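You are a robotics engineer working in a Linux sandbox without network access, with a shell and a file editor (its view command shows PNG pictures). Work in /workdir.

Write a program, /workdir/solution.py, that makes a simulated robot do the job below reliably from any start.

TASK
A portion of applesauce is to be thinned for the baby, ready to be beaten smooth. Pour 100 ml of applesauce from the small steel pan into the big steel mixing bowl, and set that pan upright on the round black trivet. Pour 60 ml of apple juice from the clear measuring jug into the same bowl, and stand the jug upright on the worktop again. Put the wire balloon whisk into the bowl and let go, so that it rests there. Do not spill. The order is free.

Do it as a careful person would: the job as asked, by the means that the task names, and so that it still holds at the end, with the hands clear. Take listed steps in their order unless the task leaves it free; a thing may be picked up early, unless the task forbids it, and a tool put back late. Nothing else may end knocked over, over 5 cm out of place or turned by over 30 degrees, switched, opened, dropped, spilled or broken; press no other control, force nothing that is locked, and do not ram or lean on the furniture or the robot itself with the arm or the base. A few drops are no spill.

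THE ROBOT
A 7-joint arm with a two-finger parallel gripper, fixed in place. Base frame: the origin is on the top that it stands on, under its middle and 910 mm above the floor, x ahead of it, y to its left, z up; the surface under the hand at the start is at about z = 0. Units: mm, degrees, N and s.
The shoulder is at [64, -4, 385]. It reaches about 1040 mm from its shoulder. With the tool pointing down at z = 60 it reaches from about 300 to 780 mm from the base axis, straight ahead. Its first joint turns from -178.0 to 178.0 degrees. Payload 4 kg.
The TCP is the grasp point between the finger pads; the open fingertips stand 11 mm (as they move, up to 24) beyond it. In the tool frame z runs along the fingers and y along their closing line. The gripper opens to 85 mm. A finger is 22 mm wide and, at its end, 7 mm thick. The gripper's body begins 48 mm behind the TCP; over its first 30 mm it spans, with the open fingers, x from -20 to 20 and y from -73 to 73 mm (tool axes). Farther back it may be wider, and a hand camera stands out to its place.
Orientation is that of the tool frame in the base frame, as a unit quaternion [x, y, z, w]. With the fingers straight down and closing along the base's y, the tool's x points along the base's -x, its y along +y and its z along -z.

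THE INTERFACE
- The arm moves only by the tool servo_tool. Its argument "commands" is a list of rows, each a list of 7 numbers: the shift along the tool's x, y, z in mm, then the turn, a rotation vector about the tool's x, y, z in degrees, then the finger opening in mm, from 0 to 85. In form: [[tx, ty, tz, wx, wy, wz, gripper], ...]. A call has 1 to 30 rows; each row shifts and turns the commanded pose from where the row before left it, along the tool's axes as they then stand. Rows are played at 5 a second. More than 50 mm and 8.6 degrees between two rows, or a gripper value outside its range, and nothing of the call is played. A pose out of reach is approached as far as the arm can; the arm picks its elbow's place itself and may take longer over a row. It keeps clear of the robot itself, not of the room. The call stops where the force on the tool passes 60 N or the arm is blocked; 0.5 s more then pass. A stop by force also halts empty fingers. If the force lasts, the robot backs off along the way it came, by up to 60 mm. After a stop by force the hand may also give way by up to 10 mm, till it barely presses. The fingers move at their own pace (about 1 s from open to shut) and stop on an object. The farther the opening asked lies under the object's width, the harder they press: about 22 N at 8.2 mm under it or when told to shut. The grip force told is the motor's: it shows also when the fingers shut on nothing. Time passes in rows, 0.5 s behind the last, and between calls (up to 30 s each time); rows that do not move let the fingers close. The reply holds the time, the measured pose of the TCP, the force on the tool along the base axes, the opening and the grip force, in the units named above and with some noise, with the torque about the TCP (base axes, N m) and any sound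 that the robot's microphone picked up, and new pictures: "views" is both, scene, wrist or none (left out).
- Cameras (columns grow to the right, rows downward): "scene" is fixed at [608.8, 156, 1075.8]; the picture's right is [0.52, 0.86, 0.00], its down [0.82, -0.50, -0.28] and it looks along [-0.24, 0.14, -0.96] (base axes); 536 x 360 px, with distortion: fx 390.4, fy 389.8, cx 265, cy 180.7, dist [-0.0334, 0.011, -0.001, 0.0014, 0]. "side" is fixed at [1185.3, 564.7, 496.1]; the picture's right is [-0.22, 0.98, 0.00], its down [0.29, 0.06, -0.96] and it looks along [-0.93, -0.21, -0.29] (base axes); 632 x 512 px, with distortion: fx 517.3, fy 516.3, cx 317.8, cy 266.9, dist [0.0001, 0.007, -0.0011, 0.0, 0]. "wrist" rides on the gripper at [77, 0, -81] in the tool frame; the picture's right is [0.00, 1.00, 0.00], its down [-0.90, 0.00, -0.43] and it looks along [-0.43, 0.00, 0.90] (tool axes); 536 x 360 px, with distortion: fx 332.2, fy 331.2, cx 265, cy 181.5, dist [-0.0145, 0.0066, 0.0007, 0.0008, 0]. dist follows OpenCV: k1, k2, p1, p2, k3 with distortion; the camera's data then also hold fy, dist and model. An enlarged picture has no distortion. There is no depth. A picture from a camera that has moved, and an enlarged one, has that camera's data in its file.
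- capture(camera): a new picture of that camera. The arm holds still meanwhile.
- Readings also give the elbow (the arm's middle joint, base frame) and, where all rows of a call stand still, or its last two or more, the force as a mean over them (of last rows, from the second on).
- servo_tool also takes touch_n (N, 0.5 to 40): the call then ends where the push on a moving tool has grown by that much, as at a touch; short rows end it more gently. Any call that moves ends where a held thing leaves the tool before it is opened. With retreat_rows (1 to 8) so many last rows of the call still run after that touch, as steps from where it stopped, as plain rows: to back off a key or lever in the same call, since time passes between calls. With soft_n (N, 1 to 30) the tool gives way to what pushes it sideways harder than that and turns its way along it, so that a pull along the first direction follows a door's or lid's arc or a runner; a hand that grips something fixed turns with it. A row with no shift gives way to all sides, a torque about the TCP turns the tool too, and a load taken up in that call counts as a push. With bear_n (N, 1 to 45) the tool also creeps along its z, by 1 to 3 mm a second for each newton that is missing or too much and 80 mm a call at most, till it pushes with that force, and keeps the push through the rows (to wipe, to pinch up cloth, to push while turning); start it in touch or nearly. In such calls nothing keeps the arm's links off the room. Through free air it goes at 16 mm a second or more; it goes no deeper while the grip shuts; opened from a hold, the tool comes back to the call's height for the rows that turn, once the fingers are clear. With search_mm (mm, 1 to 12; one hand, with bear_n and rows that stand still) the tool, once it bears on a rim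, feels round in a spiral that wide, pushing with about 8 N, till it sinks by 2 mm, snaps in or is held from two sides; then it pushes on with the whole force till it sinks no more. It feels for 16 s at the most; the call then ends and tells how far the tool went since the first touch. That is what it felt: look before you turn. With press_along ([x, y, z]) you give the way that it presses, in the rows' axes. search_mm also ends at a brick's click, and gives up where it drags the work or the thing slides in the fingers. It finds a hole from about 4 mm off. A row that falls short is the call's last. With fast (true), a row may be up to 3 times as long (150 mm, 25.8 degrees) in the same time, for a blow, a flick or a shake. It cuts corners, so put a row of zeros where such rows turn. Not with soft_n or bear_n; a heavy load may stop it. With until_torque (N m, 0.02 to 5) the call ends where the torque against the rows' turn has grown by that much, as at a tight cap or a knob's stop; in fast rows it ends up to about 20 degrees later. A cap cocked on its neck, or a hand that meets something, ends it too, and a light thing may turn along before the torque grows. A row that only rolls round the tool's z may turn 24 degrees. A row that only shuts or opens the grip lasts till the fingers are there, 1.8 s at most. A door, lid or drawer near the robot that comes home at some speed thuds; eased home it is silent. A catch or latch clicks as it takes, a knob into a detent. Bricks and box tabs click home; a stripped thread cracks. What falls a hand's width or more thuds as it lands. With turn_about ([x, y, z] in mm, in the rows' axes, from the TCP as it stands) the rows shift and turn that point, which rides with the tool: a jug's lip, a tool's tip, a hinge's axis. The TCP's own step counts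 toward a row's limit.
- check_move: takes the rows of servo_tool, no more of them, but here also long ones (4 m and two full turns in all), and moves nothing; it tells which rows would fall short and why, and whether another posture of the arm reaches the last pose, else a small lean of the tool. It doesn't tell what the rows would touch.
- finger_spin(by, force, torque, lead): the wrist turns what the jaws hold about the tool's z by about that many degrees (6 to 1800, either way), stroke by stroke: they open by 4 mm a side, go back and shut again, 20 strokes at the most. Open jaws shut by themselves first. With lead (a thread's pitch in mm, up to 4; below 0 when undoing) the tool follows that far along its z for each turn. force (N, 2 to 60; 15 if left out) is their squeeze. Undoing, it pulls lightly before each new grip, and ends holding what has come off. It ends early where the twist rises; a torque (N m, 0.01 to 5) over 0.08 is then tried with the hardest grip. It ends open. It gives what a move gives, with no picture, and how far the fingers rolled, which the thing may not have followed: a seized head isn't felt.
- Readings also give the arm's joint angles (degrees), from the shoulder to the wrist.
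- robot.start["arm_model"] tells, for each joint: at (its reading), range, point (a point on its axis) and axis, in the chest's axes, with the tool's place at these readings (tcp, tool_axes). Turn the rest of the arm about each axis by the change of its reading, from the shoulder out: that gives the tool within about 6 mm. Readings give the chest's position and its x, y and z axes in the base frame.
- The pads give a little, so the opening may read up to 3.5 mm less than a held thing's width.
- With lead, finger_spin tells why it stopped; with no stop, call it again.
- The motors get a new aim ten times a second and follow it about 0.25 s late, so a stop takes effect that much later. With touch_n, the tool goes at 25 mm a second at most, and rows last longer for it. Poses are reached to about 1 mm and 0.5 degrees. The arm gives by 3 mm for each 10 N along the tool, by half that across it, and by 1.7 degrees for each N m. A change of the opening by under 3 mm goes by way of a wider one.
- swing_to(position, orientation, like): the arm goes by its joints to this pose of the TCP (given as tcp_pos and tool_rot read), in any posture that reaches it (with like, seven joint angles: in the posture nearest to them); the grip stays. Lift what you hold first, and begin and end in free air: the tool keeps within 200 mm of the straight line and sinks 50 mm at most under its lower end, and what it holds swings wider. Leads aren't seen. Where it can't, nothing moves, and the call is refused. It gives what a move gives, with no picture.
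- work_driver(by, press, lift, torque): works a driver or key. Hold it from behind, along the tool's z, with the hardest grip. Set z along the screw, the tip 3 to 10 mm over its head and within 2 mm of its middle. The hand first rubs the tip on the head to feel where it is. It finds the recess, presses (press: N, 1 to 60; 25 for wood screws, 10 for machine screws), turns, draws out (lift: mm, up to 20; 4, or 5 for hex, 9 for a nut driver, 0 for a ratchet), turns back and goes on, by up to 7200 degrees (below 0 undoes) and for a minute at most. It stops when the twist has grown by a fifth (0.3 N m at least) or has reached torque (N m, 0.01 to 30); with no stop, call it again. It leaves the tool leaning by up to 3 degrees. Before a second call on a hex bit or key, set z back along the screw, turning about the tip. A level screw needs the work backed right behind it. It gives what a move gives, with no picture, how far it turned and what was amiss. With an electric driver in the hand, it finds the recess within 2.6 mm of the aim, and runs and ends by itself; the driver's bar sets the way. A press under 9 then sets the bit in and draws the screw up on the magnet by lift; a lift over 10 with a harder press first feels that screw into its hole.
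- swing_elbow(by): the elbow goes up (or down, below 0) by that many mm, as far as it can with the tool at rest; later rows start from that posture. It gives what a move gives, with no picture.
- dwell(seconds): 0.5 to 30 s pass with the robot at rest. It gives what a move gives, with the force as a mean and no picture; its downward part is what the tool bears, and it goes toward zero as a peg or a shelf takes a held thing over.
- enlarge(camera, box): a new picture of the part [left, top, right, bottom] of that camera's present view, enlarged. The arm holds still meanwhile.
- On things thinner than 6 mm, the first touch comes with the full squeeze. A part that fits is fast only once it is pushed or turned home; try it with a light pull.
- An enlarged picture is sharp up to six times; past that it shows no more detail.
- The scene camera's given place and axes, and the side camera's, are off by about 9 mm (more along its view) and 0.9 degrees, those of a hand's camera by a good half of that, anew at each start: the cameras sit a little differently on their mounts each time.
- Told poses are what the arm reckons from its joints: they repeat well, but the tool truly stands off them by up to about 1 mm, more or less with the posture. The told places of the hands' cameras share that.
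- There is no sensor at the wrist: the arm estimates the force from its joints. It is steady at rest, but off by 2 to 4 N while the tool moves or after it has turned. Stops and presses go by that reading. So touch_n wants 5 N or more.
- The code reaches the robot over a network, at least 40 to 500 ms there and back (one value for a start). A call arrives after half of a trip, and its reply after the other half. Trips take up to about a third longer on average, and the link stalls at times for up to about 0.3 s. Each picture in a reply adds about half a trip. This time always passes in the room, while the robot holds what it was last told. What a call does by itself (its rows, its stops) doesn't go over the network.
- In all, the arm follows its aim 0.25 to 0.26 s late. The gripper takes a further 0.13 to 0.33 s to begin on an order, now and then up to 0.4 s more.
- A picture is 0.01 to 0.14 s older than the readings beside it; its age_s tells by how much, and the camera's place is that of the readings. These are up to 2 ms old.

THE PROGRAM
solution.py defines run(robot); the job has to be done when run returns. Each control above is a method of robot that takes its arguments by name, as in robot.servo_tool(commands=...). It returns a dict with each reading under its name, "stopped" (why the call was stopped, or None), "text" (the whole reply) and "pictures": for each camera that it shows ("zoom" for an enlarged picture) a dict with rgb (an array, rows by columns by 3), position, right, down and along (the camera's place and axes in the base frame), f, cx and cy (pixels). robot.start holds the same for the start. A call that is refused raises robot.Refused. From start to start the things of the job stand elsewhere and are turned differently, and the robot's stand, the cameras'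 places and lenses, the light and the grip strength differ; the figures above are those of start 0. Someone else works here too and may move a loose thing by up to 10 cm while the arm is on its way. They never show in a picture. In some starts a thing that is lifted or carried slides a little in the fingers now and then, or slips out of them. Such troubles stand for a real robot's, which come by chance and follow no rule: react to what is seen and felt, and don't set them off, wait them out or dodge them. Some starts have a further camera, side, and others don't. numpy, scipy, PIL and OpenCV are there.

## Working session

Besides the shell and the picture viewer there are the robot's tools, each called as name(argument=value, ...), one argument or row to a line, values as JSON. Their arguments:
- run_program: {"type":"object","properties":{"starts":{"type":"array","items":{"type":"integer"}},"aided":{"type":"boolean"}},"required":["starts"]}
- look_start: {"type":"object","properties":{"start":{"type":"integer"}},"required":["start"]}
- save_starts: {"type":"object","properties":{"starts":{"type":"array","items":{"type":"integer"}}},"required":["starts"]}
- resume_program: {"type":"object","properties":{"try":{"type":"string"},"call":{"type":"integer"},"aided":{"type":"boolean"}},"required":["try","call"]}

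Start 0 reads:
time: 0.0
tcp_pos: [343.3, 305.9, 377.5]
tool_rot: [-0.001, 1.0, 0.0, 0.0]
ft_force: [0.0, 0.0, 0.0]
torque: [0.0, 0.0, 0.0]
finger_gap: 85.3
grip_force: 0.1
joint angles: [44.2, 16.6, -3.7, 92.2, 1.1, 71.2, 131.9]
elbow: [150.0, 80.1, 788.1]
chest position: [0.1, -0.1, 384.7]
chest axes: [[1.0, 0.0, 0.0], [0.0, 1.0, 0.0], [0.0, 0.0, 1.0]]
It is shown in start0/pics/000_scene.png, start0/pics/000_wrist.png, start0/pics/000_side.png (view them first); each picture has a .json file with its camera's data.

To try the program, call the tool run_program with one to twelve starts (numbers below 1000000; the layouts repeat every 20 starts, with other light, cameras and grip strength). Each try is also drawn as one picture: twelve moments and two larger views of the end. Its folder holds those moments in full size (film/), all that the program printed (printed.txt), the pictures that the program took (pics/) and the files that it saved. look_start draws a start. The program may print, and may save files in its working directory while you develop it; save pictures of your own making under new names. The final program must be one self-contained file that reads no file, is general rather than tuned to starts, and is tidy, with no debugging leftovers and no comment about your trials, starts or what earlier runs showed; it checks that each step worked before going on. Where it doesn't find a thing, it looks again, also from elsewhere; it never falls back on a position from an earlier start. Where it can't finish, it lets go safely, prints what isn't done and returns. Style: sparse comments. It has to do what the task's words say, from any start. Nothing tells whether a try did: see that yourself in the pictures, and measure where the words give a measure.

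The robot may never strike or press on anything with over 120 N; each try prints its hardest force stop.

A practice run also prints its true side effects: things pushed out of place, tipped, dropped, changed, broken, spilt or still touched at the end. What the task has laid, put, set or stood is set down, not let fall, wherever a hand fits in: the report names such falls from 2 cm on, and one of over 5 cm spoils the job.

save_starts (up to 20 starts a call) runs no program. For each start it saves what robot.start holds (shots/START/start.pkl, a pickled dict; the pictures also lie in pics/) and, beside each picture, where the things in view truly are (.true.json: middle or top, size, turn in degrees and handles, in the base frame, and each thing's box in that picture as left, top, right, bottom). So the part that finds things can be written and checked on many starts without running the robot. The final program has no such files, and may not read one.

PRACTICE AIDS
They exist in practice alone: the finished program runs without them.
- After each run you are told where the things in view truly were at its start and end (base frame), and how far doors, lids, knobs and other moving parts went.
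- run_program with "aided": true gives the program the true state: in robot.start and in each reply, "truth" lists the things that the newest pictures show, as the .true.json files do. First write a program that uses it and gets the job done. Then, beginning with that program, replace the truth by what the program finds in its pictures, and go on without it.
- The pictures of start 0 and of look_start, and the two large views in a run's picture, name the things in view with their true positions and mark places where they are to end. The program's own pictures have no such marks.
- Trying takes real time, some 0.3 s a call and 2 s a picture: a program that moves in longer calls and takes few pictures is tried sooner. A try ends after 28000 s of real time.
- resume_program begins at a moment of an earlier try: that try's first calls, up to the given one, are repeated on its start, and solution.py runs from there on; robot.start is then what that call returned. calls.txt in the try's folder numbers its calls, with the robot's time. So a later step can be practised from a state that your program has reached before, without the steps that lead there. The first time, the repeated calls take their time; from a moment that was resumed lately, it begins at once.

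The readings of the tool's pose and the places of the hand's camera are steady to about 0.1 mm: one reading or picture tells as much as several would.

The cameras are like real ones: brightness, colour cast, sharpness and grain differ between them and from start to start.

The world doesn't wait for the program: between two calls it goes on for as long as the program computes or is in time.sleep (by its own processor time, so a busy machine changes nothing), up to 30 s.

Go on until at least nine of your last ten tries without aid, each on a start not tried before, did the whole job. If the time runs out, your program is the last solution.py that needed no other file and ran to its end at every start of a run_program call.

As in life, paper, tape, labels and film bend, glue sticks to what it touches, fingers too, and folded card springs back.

```bash
cd /workdir; ls -laR . | head -50; cat start0/pics/*.json; nproc; free -g; python3 -c "import sys,numpy,scipy,cv2;print(sys.version,numpy.__version__,scipy.__version__,cv2.__version__)"; pip list 2>/dev/null
```

```text
.:
total 16
drwxr-xr-x  4 agent agent 4096 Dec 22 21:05 .
drwxr-xr-x 22 root  root  4096 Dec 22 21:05 ..
drwxr-xr-x  2 agent agent 4096 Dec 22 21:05 pics
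drwxr-xr-x  3 agent agent 4096 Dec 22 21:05 start0

./pics:
total 8
drwxr-xr-x 2 agent agent 4096 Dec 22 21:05 .
drwxr-xr-x 4 agent agent 4096 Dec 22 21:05 ..

./start0:
total 12
drwxr-xr-x 3 agent agent 4096 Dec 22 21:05 .
drwxr-xr-x 4 agent agent 4096 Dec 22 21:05 ..
drwxr-xr-x 2 agent agent 4096 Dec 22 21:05 pics

./start0/pics:
total 952
drwxr-xr-x 2 agent agent   4096 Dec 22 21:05 .
drwxr-xr-x 3 agent agent   4096 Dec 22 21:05 ..
-rw-r--r-- 1 agent agent    271 Jan  1  1970 000_scene.json
-rw-r--r-- 1 agent agent 277849 Jan  1  1970 000_scene.png
-rw-r--r-- 1 agent agent    269 Jan  1  1970 000_side.json
-rw-r--r-- 1 agent agent 403062 Jan  1  1970 000_side.png
-rw-r--r-- 1 agent agent    266 Jan  1  1970 000_wrist.json
-rw-r--r-- 1 agent agent 269103 Jan  1  1970 000_wrist.png
{"position": [608.8, 156.0, 1075.8], "right": [0.5153, 0.857, 0.0], "down": [0.8238, -0.4953, -0.2758], "along": [-0.2364, 0.1421, -0.9612], "f": 390.4, "cx": 265.0, "cy": 180.7, "fy": 389.8, "dist": [-0.0334, 0.011, -0.001, 0.0014, 0], "model": "radial", "age_s": 0.022}{"position": [1185.3, 564.7, 496.1], "right": [-0.2202, 0.9755, 0.0], "down": [0.2861, 0.0646, -0.956], "along": [-0.9325, -0.2105, -0.2933], "f": 517.3, "cx": 317.8, "cy": 266.9, "fy": 516.3, "dist": [0.0001, 0.007, -0.0011, 0.0, 0], "model": "radial", "age_s": 0.045}{"position": [266.1, 305.4, 459.6], "right": [-0.0003, 1.0, -0.0001], "down": [0.9024, 0.0004, 0.431], "along": [0.431, 0.0, -0.9024], "f": 332.2, "cx": 265.0, "cy": 181.5, "fy": 331.2, "dist": [-0.0145, 0.0066, 0.0007, 0.0008, 0], "model": "radial", "age_s": 0.025}2
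               total        used        free      shared  buff/cache   available
Mem:               3           0           3           0           0           3
Swap:              0           0           0
3.13.15 (main, Aug  5 2026, 12:25:43) [GCC 15.3.0] 2.3.5 1.16.1 4.12.0
```

View /workdir/start0/pics/000_scene.png

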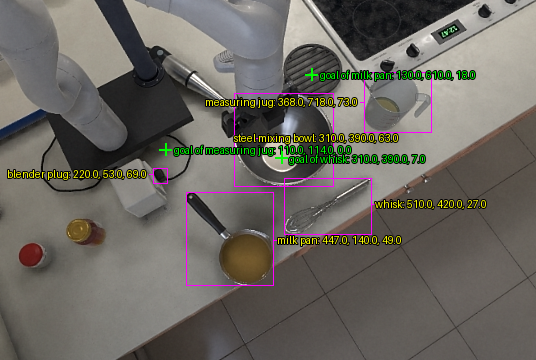

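View /workdir/start0/pics/000_wrist.png

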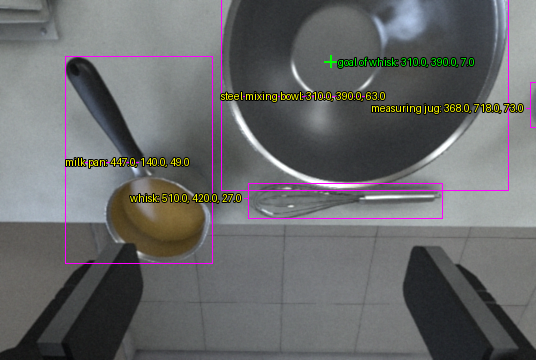

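View /workdir/start0/pics/000_side.png

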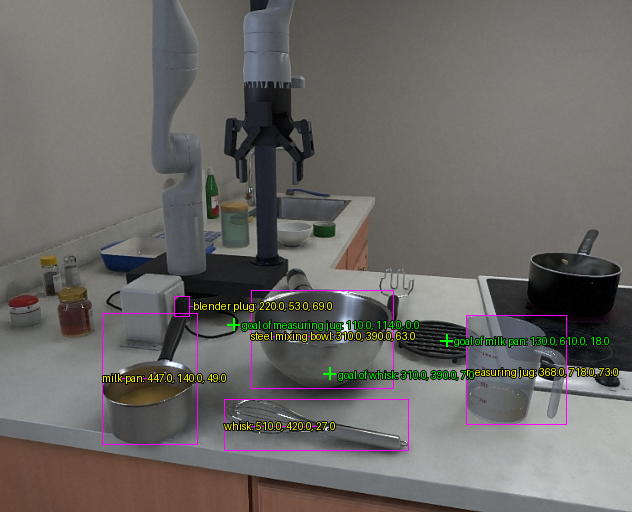

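save_starts(
  starts=[0,1,2,3,4,5,6,7,8,9,10,11,12,13,14,15,16,17,18,19],
)

```text
shots/0: start.pkl, pics/000_scene.true.json, pics/000_wrist.true.json, pics/000_side.true.json
shots/1: start.pkl, pics/000_scene.true.json, pics/000_wrist.true.json, pics/000_side.true.json
shots/2: start.pkl, pics/000_scene.true.json, pics/000_wrist.true.json, pics/000_side.true.json
shots/3: start.pkl, pics/000_scene.true.json, pics/000_wrist.true.json, pics/000_side.true.json
shots/4: start.pkl, pics/000_scene.true.json, pics/000_wrist.true.json, pics/000_side.true.json
shots/5: start.pkl, pics/000_scene.true.json, pics/000_wrist.true.json, pics/000_side.true.json
shots/6: start.pkl, pics/000_scene.true.json, pics/000_wrist.true.json, pics/000_side.true.json
shots/7: start.pkl, pics/000_scene.true.json, pics/000_wrist.true.json, pics/000_side.true.json
shots/8: start.pkl, pics/000_scene.true.json, pics/000_wrist.true.json, pics/000_side.true.json
shots/9: start.pkl, pics/000_scene.true.json, pics/000_wrist.true.json, pics/000_side.true.json
shots/10: start.pkl, pics/000_scene.true.json, pics/000_wrist.true.json, pics/000_side.true.json
shots/11: start.pkl, pics/000_scene.true.json, pics/000_wrist.true.json, pics/000_side.true.json
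shots/12: start.pkl, pics/000_scene.true.json, pics/000_wrist.true.json, pics/000_side.true.json
shots/13: start.pkl, pics/000_scene.true.json, pics/000_wrist.true.json, pics/000_side.true.json
shots/14: start.pkl, pics/000_scene.true.json, pics/000_wrist.true.json, pics/000_side.true.json
shots/15: start.pkl, pics/000_scene.true.json, pics/000_wrist.true.json, pics/000_side.true.json
shots/16: start.pkl, pics/000_scene.true.json, pics/000_wrist.true.json, pics/000_side.true.json
shots/17: start.pkl, pics/000_scene.true.json, pics/000_wrist.true.json, pics/000_side.true.json
shots/18: start.pkl, pics/000_scene.true.json, pics/000_wrist.true.json, pics/000_side.true.json
shots/19: start.pkl, pics/000_scene.true.json, pics/000_wrist.true.json, pics/000_side.true.json
```

```bash
cd /workdir; ls shots/0 shots/0/pics; cat shots/0/pics/000_scene.true.json; echo; python3 -c "
import pickle
d=pickle.load(open('shots/0/start.pkl','rb'))
for k,v in d.items():
    if k=='pictures':
        for c,p in v.items(): print(c,{a:(b if a!='rgb' else b.shape) for a,b in p.items()})
    else: print(k,v)
"
```

```text
shots/0:
pics
start.pkl

shots/0/pics:
000_scene.json
000_scene.png
000_scene.true.json
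000_side.json
000_side.png
000_side.true.json
000_wrist.json
000_wrist.png
000_wrist.true.json
{"time_s": 0.0, "things": [{"name": "milk pan", "centre": [447.0, 140.0, 49.0], "size": [288.0, 145.0, 98.0], "yaw": -167.0, "tilt": 0, "foot_top_z": [0.0, 98.0], "handles": [[365.0, 117.0, 76.0]], "box": [186, 192, 273, 285]}, {"name": "steel mixing bowl", "centre": [310.0, 390.0, 63.0], "size": [260.0, 256.0, 125.0], "yaw": -90.0, "tilt": 0, "foot_top_z": [0.0, 125.0], "box": [234, 93, 333, 186]}, {"name": "trivet", "top": [130.0, 610.0, 18.0], "size": [122.0, 122.0], "yaw": -90.0}, {"name": "measuring jug", "centre": [368.0, 718.0, 73.0], "size": [173.0, 120.0, 145.0], "yaw": 52.0, "tilt": 0, "foot_top_z": [0.0, 145.0], "handles": [[418.0, 781.0, 80.0]], "box": [364, 72, 431, 132]}, {"name": "main worktop", "top": [110.0, 114.0, 0.0], "size": [1220.0, 920.0], "yaw": -90.0}, {"name": "whisk", "centre": [510.0, 420.0, 27.0], "size": [289.0, 56.0, 53.0], "yaw": -90.0, "tilt": 0, "foot_top_z": [0.0, 53.0], "handles": [[508.0, 500.0, 14.0]], "box": [284, 178, 371, 234]}, {"name": "blender plug", "centre": [220.0, 53.0, 69.0], "size": [30.0, 47.0, 43.0], "yaw": 180.0, "tilt": 90, "foot_top_z": [45.0, 92.0], "box": [153, 168, 167, 183]}]}
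stopped None
text time: 0.0
tcp_pos: [343.3, 305.9, 377.5]
tool_rot: [-0.001, 1.0, 0.0, 0.0]
ft_force: [0.0, 0.0, 0.0]
torque: [0.0, 0.0, 0.0]
finger_gap: 85.3
grip_force: 0.1
joint angles: [44.2, 16.6, -3.7, 92.2, 1.1, 71.2, 131.9]
elbow: [150.0, 80.1, 788.1]
chest position: [0.1, -0.1, 384.7]
chest axes: [[1.0, 0.0, 0.0], [0.0, 1.0, 0.0], [0.0, 0.0, 1.0]]
time 0.0
tcp_pos [343.3, 305.9, 377.5]
tool_rot [-0.001, 1.0, 0.0, 0.0]
ft_force [0.0, 0.0, 0.0]
torque [0.0, 0.0, 0.0]
finger_gap 85.3
grip_force 0.1
joint angles [44.2, 16.6, -3.7, 92.2, 1.1, 71.2, 131.9]
elbow [150.0, 80.1, 788.1]
chest position [0.1, -0.1, 384.7]
chest axes [[1.0, 0.0, 0.0], [0.0, 1.0, 0.0], [0.0, 0.0, 1.0]]
scene {'position': array([ 608.8,  156. , 1075.8]), 'right': array([0.5153, 0.857 , 0.    ]), 'down': array([ 0.8238, -0.4953, -0.2758]), 'along': array([-0.2364,  0.1421, -0.9612]), 'f': 390.4, 'cx': 265.0, 'cy': 180.7, 'fy': 389.8, 'dist': array([-0.0334,  0.011 , -0.001 ,  0.0014,  0.    ]), 'model': 'radial', 'age_s': 0.022, 'rgb': (360, 536, 3)}
wrist {'position': array([266.1, 305.4, 459.6]), 'right': array([-3.e-04,  1.e+00, -1.e-04]), 'down': array([9.024e-01, 4.000e-04, 4.310e-01]), 'along': array([ 0.431 ,  0.    , -0.9024]), 'f': 332.2, 'cx': 265.0, 'cy': 181.5, 'fy': 331.2, 'dist': array([-0.0145,  0.0066,  0.0007,  0.0008,  0.    ]), 'model': 'radial', 'age_s': 0.025, 'rgb': (360, 536, 3)}
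side {'position': array([1185.3,  564.7,  496.1]), 'right': array([-0.2202,  0.9755,  0.    ]), 'down': array([ 0.2861,  0.0646, -0.956 ]), 'along': array([-0.9325, -0.2105, -0.2933]), 'f': 517.3, 'cx': 317.8, 'cy': 266.9, 'fy': 516.3, 'dist': array([ 0.0001,  0.007 , -0.0011,  0.    ,  0.    ]), 'model': 'radial', 'age_s': 0.045, 'rgb': (512, 632, 3)}
arm_model {'at': [44.25, 16.59, -3.68, 92.21, 1.13, 71.21, 131.93], 'range': [[-175.0, 175.0], [-126.0, 126.0], [-175.0, 175.0], [2.0, 145.0], [-175.0, 175.0], [-117.0, 117.0], [-175.0, 175.0]], 'point': [[60.0, 0.0, -128.3], [63.8, -3.9, 0.0], [111.2, 33.5, 201.7], [149.5, 79.7, 403.4], [276.5, 230.9, 336.5], [343.3, 305.8, 302.4], [343.3, 305.9, 135.0]], 'axis': [[0.0, 0.0, 1.0], [-0.6978, 0.7163, 0.0], [-0.2045, -0.1992, -0.9584], [-0.7404, 0.6719, 0.0183], [-0.6319, -0.7052, 0.3216], [-0.7448, 0.6673, -0.0004], [-0.0006, -0.0001, 1.0]], 'slides': [False, False, False, False, False, False, False], 'tcp': [343.4, 305.9, -7.1], 'tool_axes': [[-1.0, -0.0013, -0.0006], [-0.0013, 1.0, 0.0001], [0.0006, 0.0001, -1.0]]}
```

```bash
cd /workdir; mkdir -p tmp; python3 -c "
import cv2,numpy as np
for cam in ['scene','wrist','side']:
  for h in range(2):
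    ims=[cv2.imread(f'shots/{i}/pics/000_{cam}.png') for i in range(h*10,h*10+10)]
    for i,im in enumerate(ims): cv2.putText(im,str(h*10+i),(5,25),0,0.8,(0,255,255),2)
    ims+= [ims[0]*0]*2
    cv2.imwrite(f'tmp/m_{cam}{h}.png',np.vstack([np.hstack(ims[r*3:r*3+3]) for r in range(4)]))
"
```

```text
(no output)
```

View /workdir/tmp/m_scene0.png

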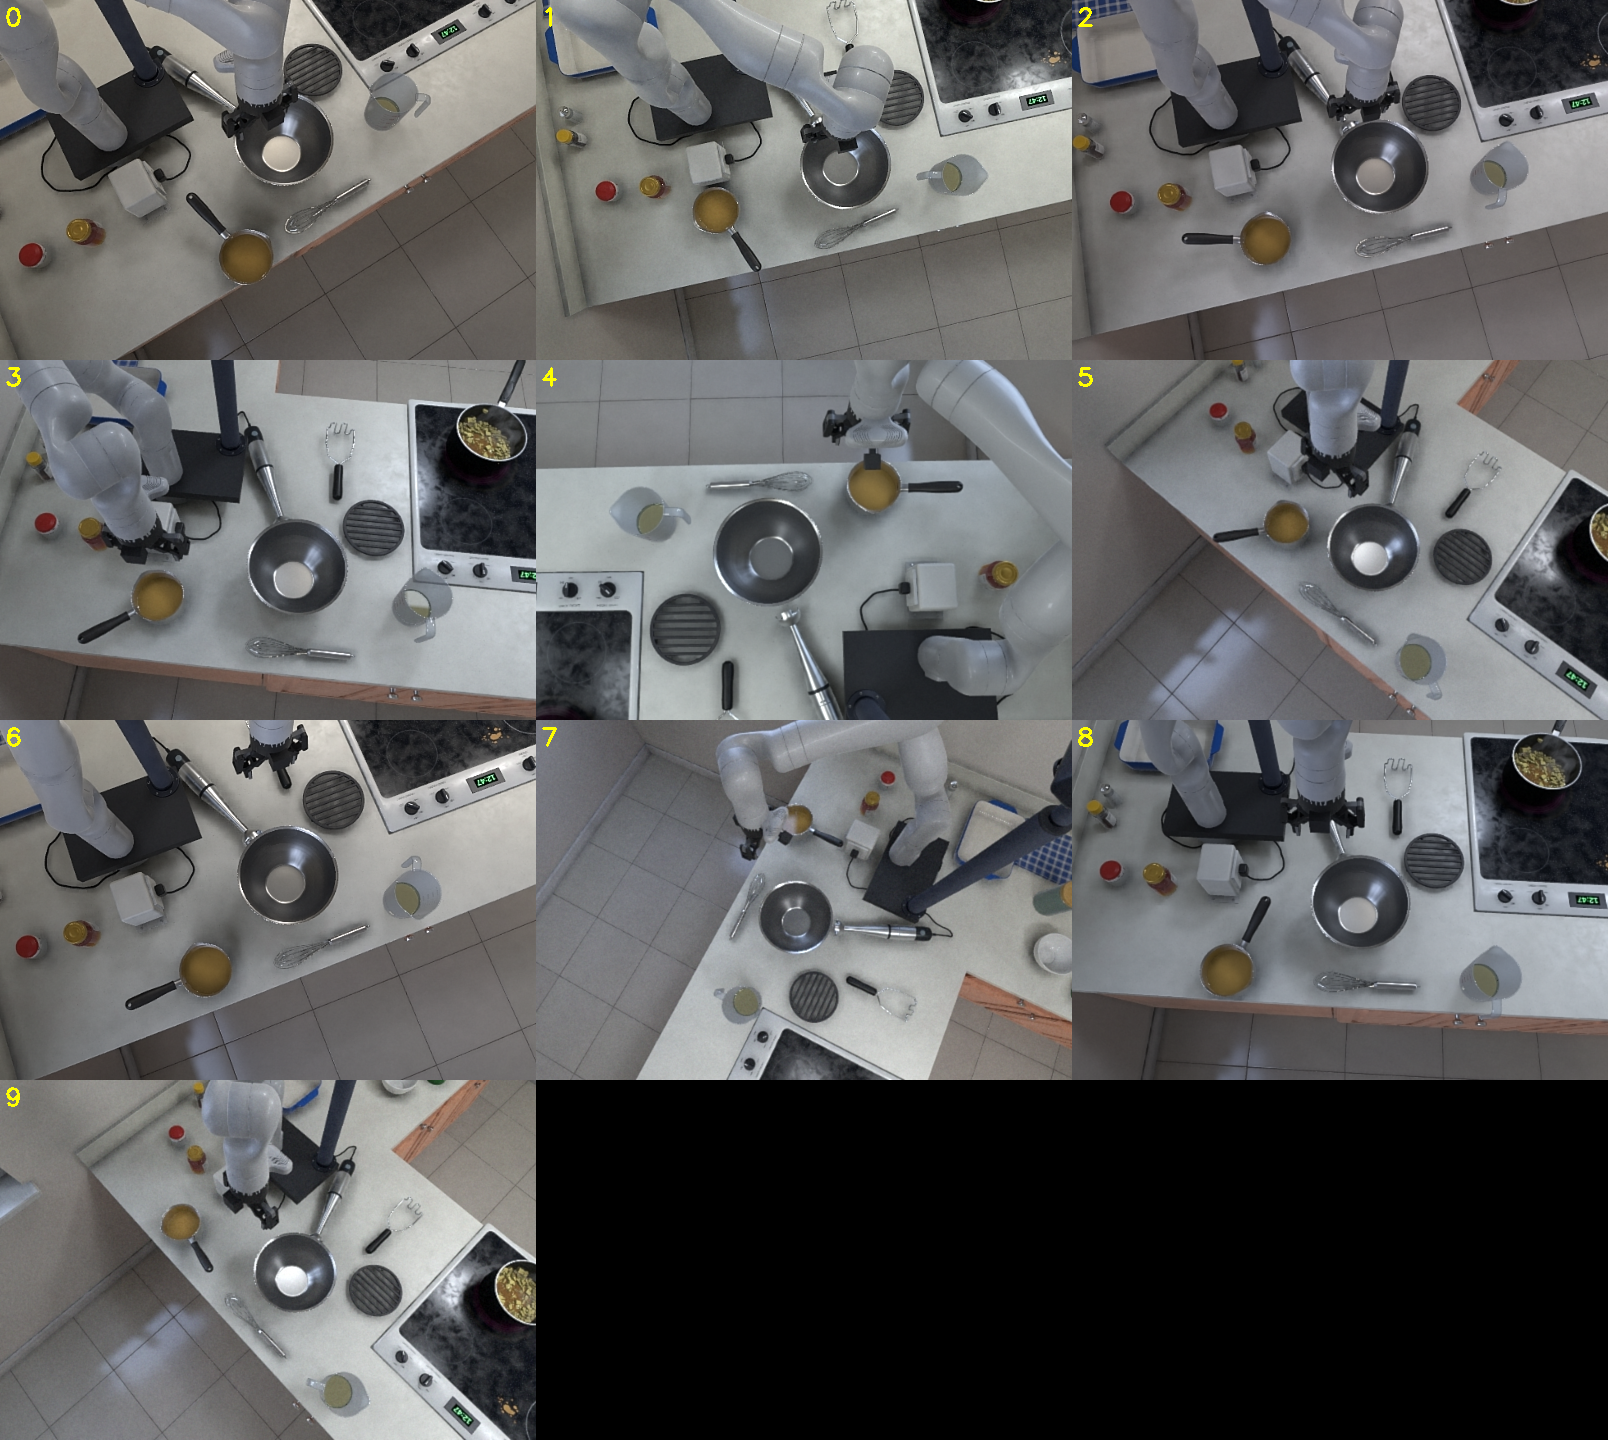

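View /workdir/tmp/m_scene1.png

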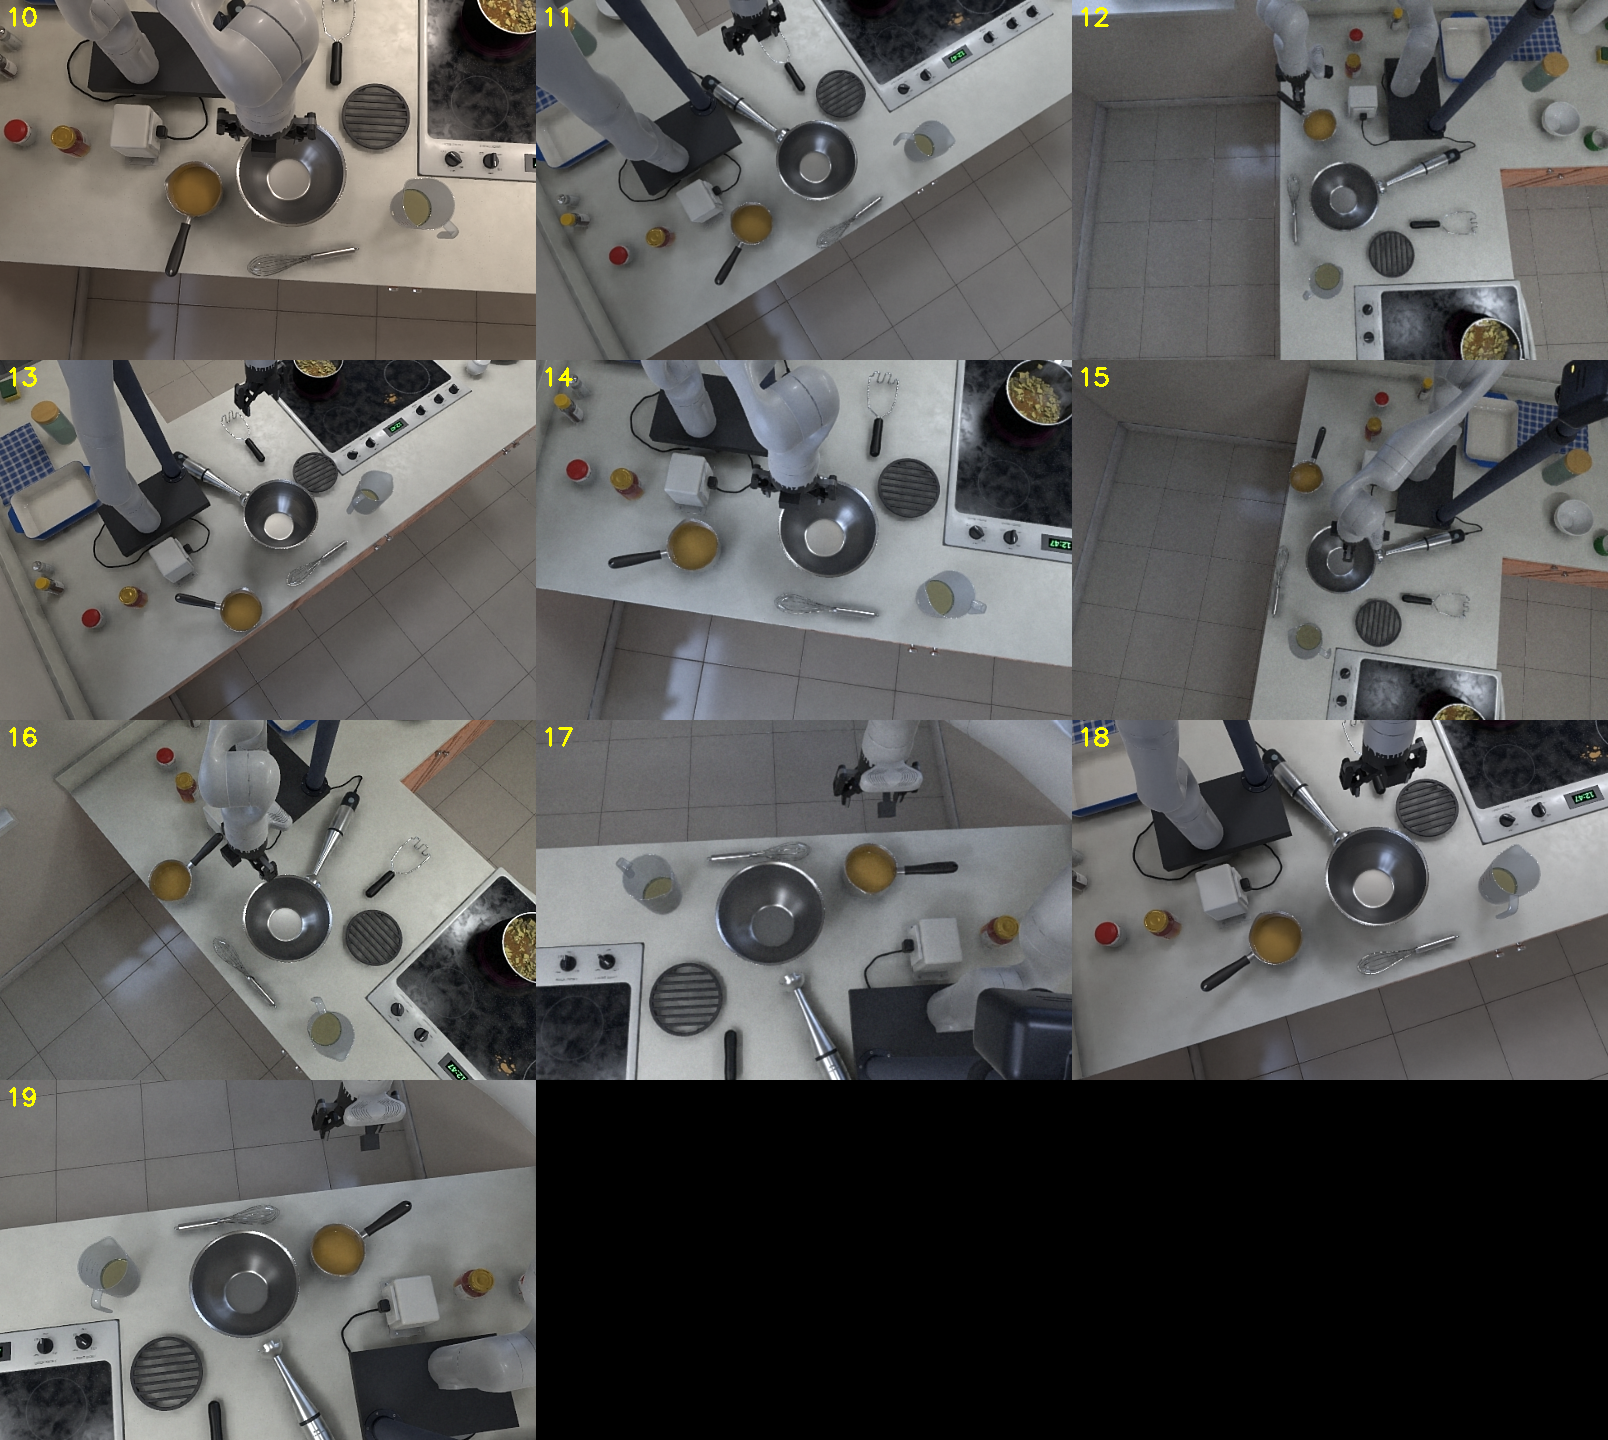

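View /workdir/tmp/m_side0.png

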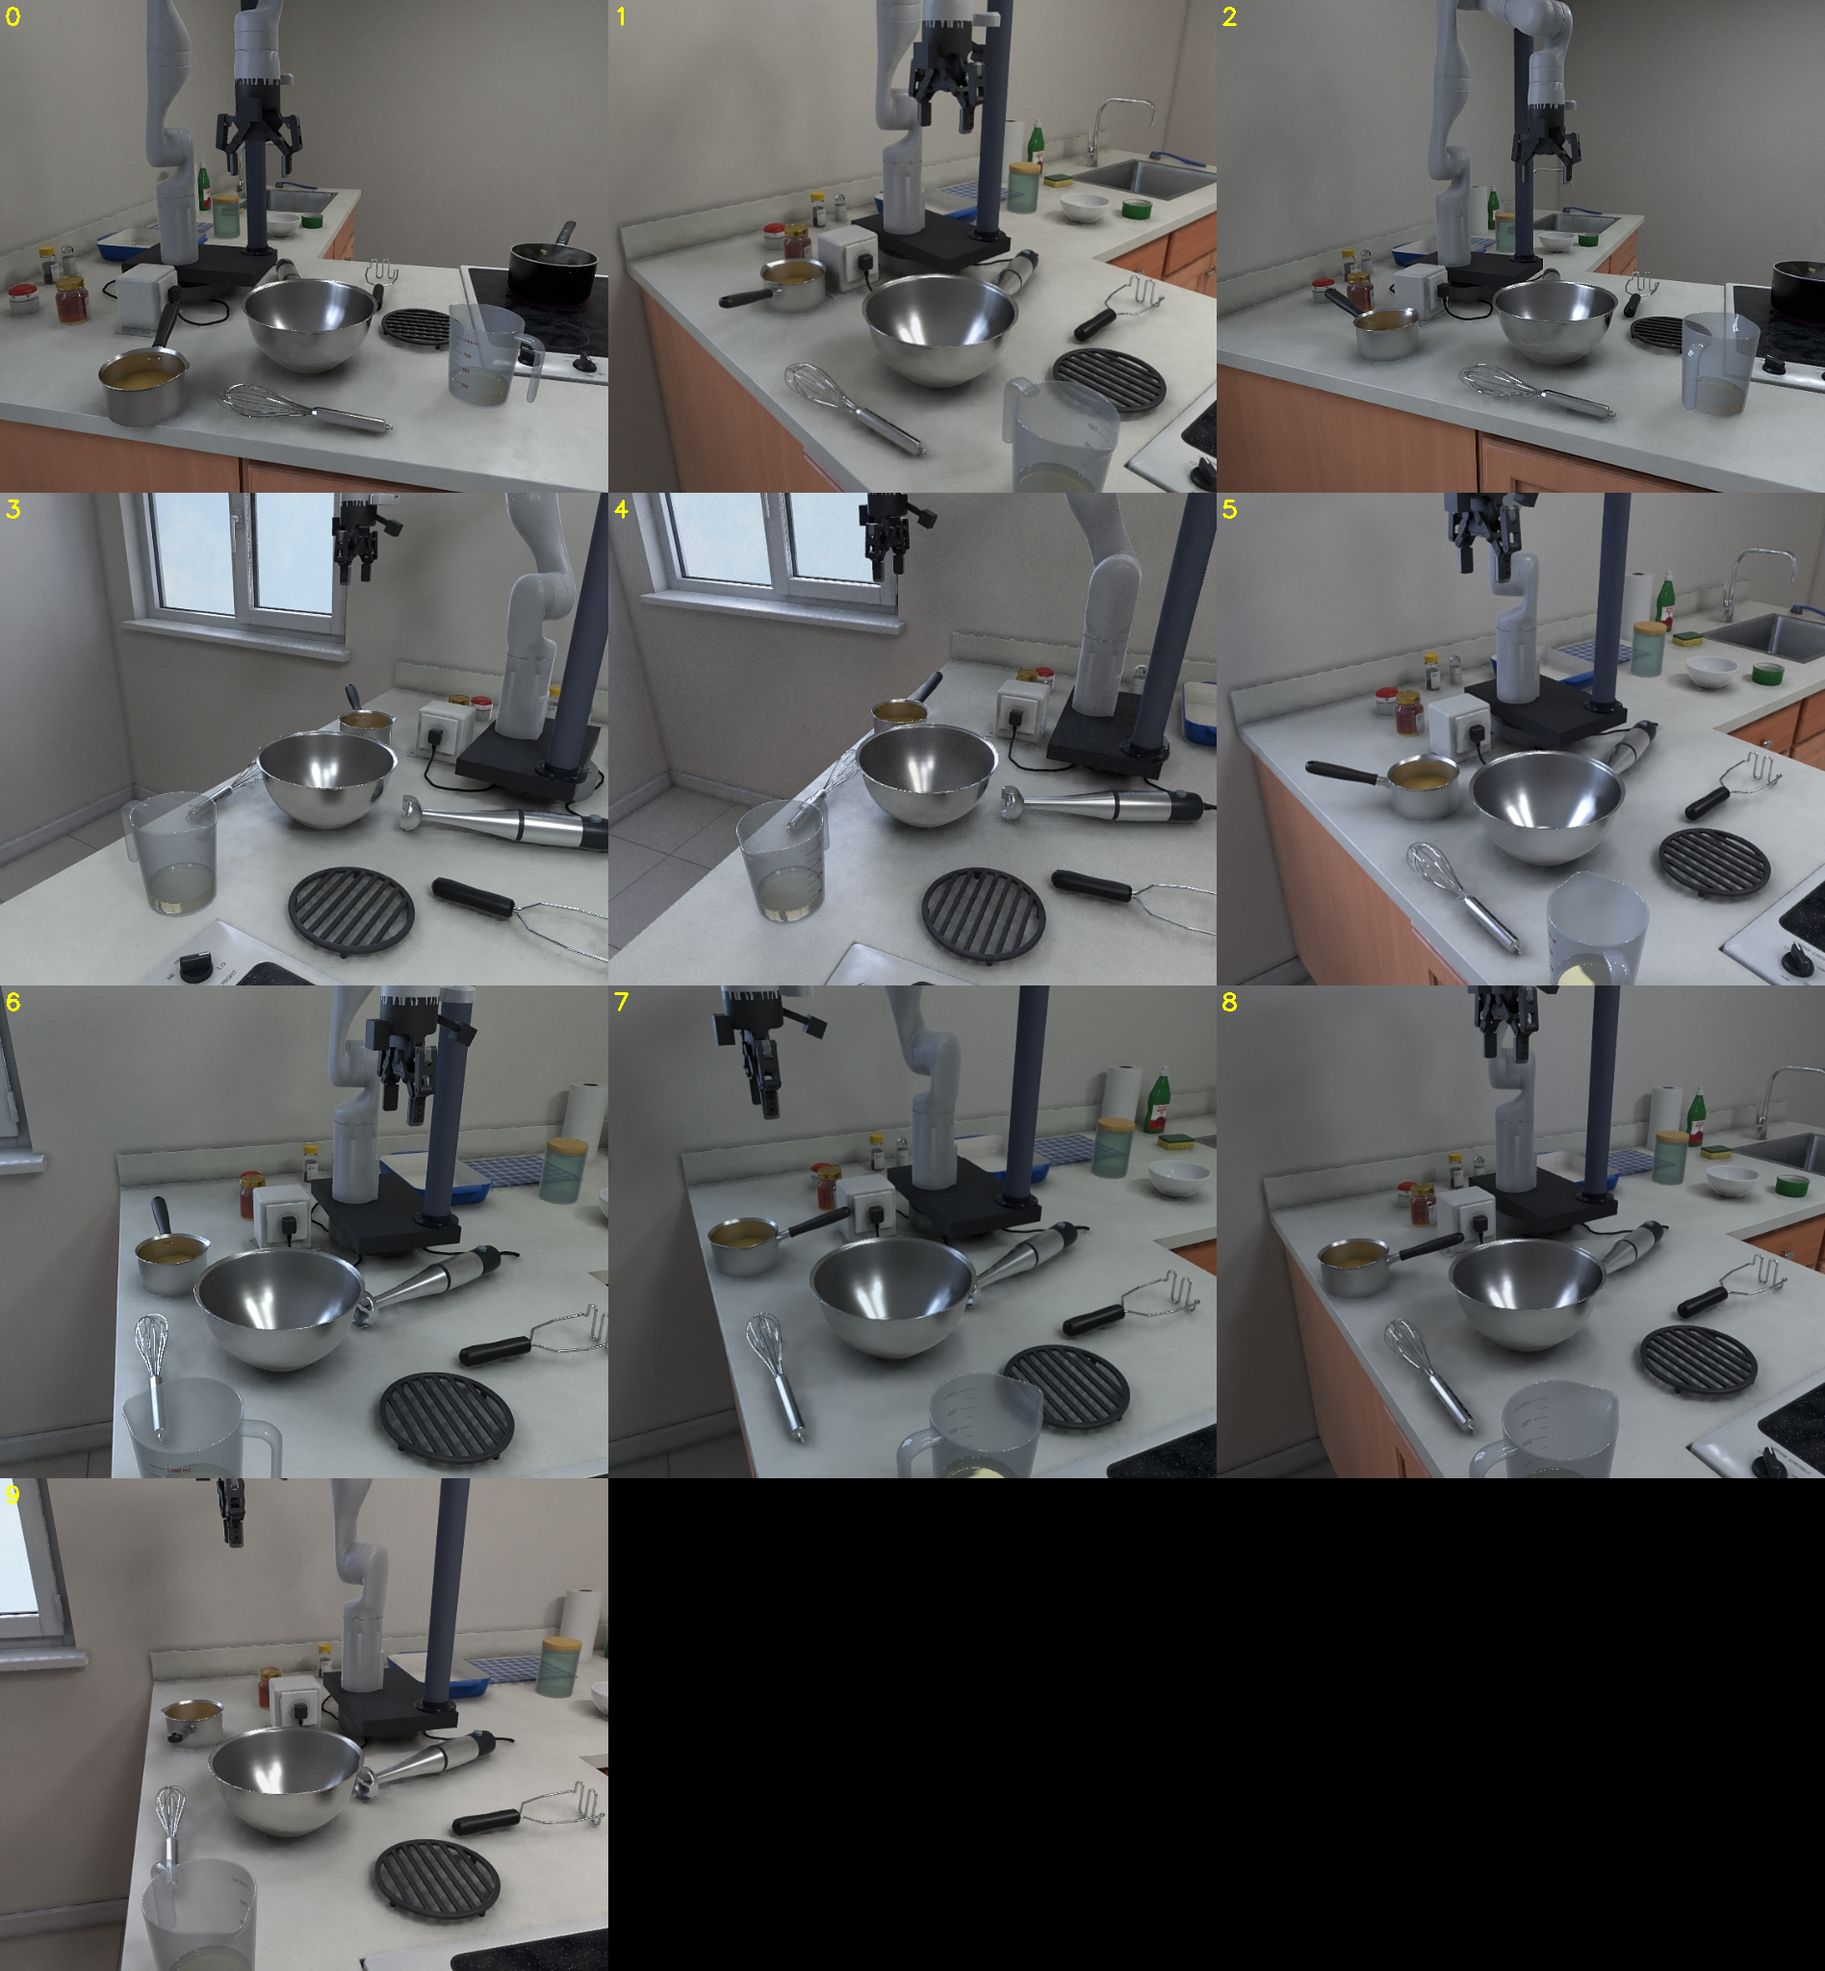

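```bash
cd /workdir; python3 -c "
import json,pickle
for i in range(20):
    T={}
    for c in ['scene','wrist','side']:
        for t in json.load(open(f'shots/{i}/pics/000_{c}.true.json'))['things']: T[t['name']]=t
    d=pickle.load(open(f'shots/{i}/start.pkl','rb'))
    print('==',i,d['tcp_pos'],d['tool_rot'],d['chest position'],d['chest axes'][0],d['pictures']['scene']['position'],d['joint angles'])
    for n,t in T.items(): print('   ',n,t.get('centre',t.get('top')),t['size'],t['yaw'],t.get('handles',''))
"
```

```text
== 0 [343.3, 305.9, 377.5] [-0.001, 1.0, 0.0, 0.0] [0.1, -0.1, 384.7] [1.0, 0.0, 0.0] [ 608.8  156.  1075.8] [44.2, 16.6, -3.7, 92.2, 1.1, 71.2, 131.9]
    milk pan [447.0, 140.0, 49.0] [288.0, 145.0, 98.0] -167.0 [[365.0, 117.0, 76.0]]
    steel mixing bowl [310.0, 390.0, 63.0] [260.0, 256.0, 125.0] -90.0 
    trivet [130.0, 610.0, 18.0] [122.0, 122.0] -90.0 
    measuring jug [368.0, 718.0, 73.0] [173.0, 120.0, 145.0] 52.0 [[418.0, 781.0, 80.0]]
    main worktop [110.0, 114.0, 0.0] [1220.0, 920.0] -90.0 
    whisk [510.0, 420.0, 27.0] [289.0, 56.0, 53.0] -90.0 [[508.0, 500.0, 14.0]]
    blender plug [220.0, 53.0, 69.0] [30.0, 47.0, 43.0] 180.0 
== 1 [262.0, 341.3, 415.0] [0.001, 1.0, -0.001, 0.0] [-0.1, 0.1, 384.5] [1.0, -0.0002, 0.0] [ 395.9  227.4 1188.6] [56.9, 12.6, -3.0, 90.5, 0.7, 77.0, 120.1]
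    milk pan [428.0, 18.0, 49.0] [288.0, 145.0, 98.0] 25.0 [[504.0, 58.0, 76.0]]
    steel mixing bowl [310.0, 390.0, 63.0] [260.0, 256.0, 125.0] -90.0 
    trivet [130.0, 610.0, 18.0] [122.0, 122.0] -90.0 
    measuring jug [410.0, 690.0, 73.0] [173.0, 120.0, 145.0] -103.0 [[391.0, 612.0, 80.0]]
    main worktop [110.0, 114.0, 0.0] [1220.0, 920.0] -90.0 
    whisk [503.0, 397.0, 27.0] [289.0, 56.0, 53.0] -80.0 [[488.0, 475.0, 14.0]]
    blender plug [220.0, 53.0, 69.0] [30.0, 47.0, 43.0] 180.0 
== 2 [240.6, 342.3, 366.0] [0.001, 1.0, 0.0, 0.0] [0.2, -0.1, 384.9] [1.0, -0.0002, 0.0] [ 555.1  224.1 1196.1] [58.9, 13.3, -3.8, 99.0, 1.0, 67.7, 116.9]
    milk pan [406.0, -24.0, 49.0] [288.0, 145.0, 98.0] -103.0 [[390.0, -108.0, 76.0]]
    steel mixing bowl [310.0, 390.0, 63.0] [260.0, 256.0, 125.0] -90.0 
    trivet [130.0, 610.0, 18.0] [122.0, 122.0] -90.0 
    measuring jug [407.0, 702.0, 73.0] [173.0, 120.0, 145.0] -22.0 [[481.0, 672.0, 80.0]]
    main worktop [110.0, 114.0, 0.0] [1220.0, 920.0] -90.0 
    whisk [510.0, 420.0, 27.0] [289.0, 56.0, 53.0] -90.0 [[508.0, 500.0, 14.0]]
    blender plug [220.0, 53.0, 69.0] [30.0, 47.0, 43.0] 180.0 
    hand blender [-9.0, 279.0, 30.0] [64.0, 64.0, 385.0] 112.0 
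== 3 [416.9, 104.7, 411.8] [0.001, 1.0, 0.0, 0.0] [0.2, -0.0, 384.8] [1.0, 0.0, 0.0] [ 698.6  332.5 1181.2] [-36.1, 24.4, -75.3, 93.8, 23.9, 80.5, 138.0]
    milk pan [457.0, -24.0, 49.0] [288.0, 145.0, 98.0] -49.0 [[515.0, -87.0, 76.0]]
    steel mixing bowl [310.0, 390.0, 63.0] [260.0, 256.0, 125.0] -90.0 
    trivet [130.0, 610.0, 18.0] [122.0, 122.0] -90.0 
    measuring jug [377.0, 716.0, 73.0] [173.0, 120.0, 145.0] 4.0 [[457.0, 722.0, 80.0]]
    main worktop [110.0, 114.0, 0.0] [1220.0, 920.0] -90.0 
    whisk [510.0, 420.0, 27.0] [289.0, 56.0, 53.0] -90.0 [[508.0, 500.0, 14.0]]
    blender plug [220.0, 53.0, 69.0] [30.0, 47.0, 43.0] 180.0 
== 4 [473.7, 195.0, 402.0] [0.001, 1.0, 0.0, 0.0] [0.0, -0.0, 385.0] [1.0, 0.0, 0.0] [ 135.7  307.6 1186.2] [-1.4, 26.3, -41.9, 80.3, 17.5, 80.0, 139.3]
    milk pan [476.0, 50.0, 49.0] [288.0, 145.0, 98.0] -94.0 [[473.0, -36.0, 76.0]]
    steel mixing bowl [310.0, 390.0, 63.0] [260.0, 256.0, 125.0] -90.0 
    trivet [130.0, 610.0, 18.0] [122.0, 122.0] -90.0 
    measuring jug [409.0, 678.0, 73.0] [173.0, 120.0, 145.0] -91.0 [[407.0, 598.0, 80.0]]
    main worktop [110.0, 114.0, 0.0] [1220.0, 920.0] -90.0 
    whisk [510.0, 420.0, 27.0] [289.0, 56.0, 53.0] -90.0 [[508.0, 500.0, 14.0]]
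    blender plug [220.0, 53.0, 69.0] [30.0, 47.0, 43.0] 180.0 
== 5 [357.4, 289.6, 465.8] [0.0, 1.0, 0.0, 0.0] [0.1, 0.0, 384.7] [1.0, -0.0002, 0.0] [ 632.2  522.2 1137.9] [44.4, 13.9, 0.4, 79.4, 0.0, 86.7, 136.0]
    milk pan [457.0, 87.0, 49.0] [288.0, 145.0, 98.0] -35.0 [[528.0, 42.0, 76.0]]
    steel mixing bowl [310.0, 390.0, 63.0] [260.0, 256.0, 125.0] -90.0 
    trivet [130.0, 610.0, 18.0] [122.0, 122.0] -90.0 
    measuring jug [487.0, 684.0, 73.0] [173.0, 120.0, 145.0] 61.0 [[526.0, 754.0, 80.0]]
    whisk [510.0, 420.0, 27.0] [289.0, 56.0, 53.0] -90.0 [[508.0, 500.0, 14.0]]
== 6 [134.6, 405.0, 385.5] [0.0, 1.0, 0.0, 0.0] [0.0, -0.0, 384.8] [1.0, -0.0002, 0.0] [ 507.8  245.6 1185.2] [76.4, 15.6, -3.9, 92.1, 1.1, 72.3, 99.5]
    milk pan [463.0, 28.0, 49.0] [288.0, 145.0, 98.0] -86.0 [[472.0, -57.0, 76.0]]
    steel mixing bowl [310.0, 390.0, 63.0] [260.0, 256.0, 125.0] -90.0 
    trivet [130.0, 610.0, 9.0] [180.0, 180.0, 18.0] -90.0 
    measuring jug [460.0, 682.0, 73.0] [173.0, 120.0, 145.0] 155.0 [[387.0, 715.0, 80.0]]
    main worktop [110.0, 114.0, 0.0] [1220.0, 920.0] -90.0 
    whisk [510.0, 420.0, 27.0] [289.0, 56.0, 53.0] -90.0 [[508.0, 500.0, 14.0]]Traceback (most recent call last):
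  File "<string>", line 9, in <module>
    for n,t in T.items(): print('   ',n,t.get('centre',t.get('top')),t['size'],t['yaw'],t.get('handles',''))
                                                                     ~^^^^^^^^
KeyError: 'size'
```

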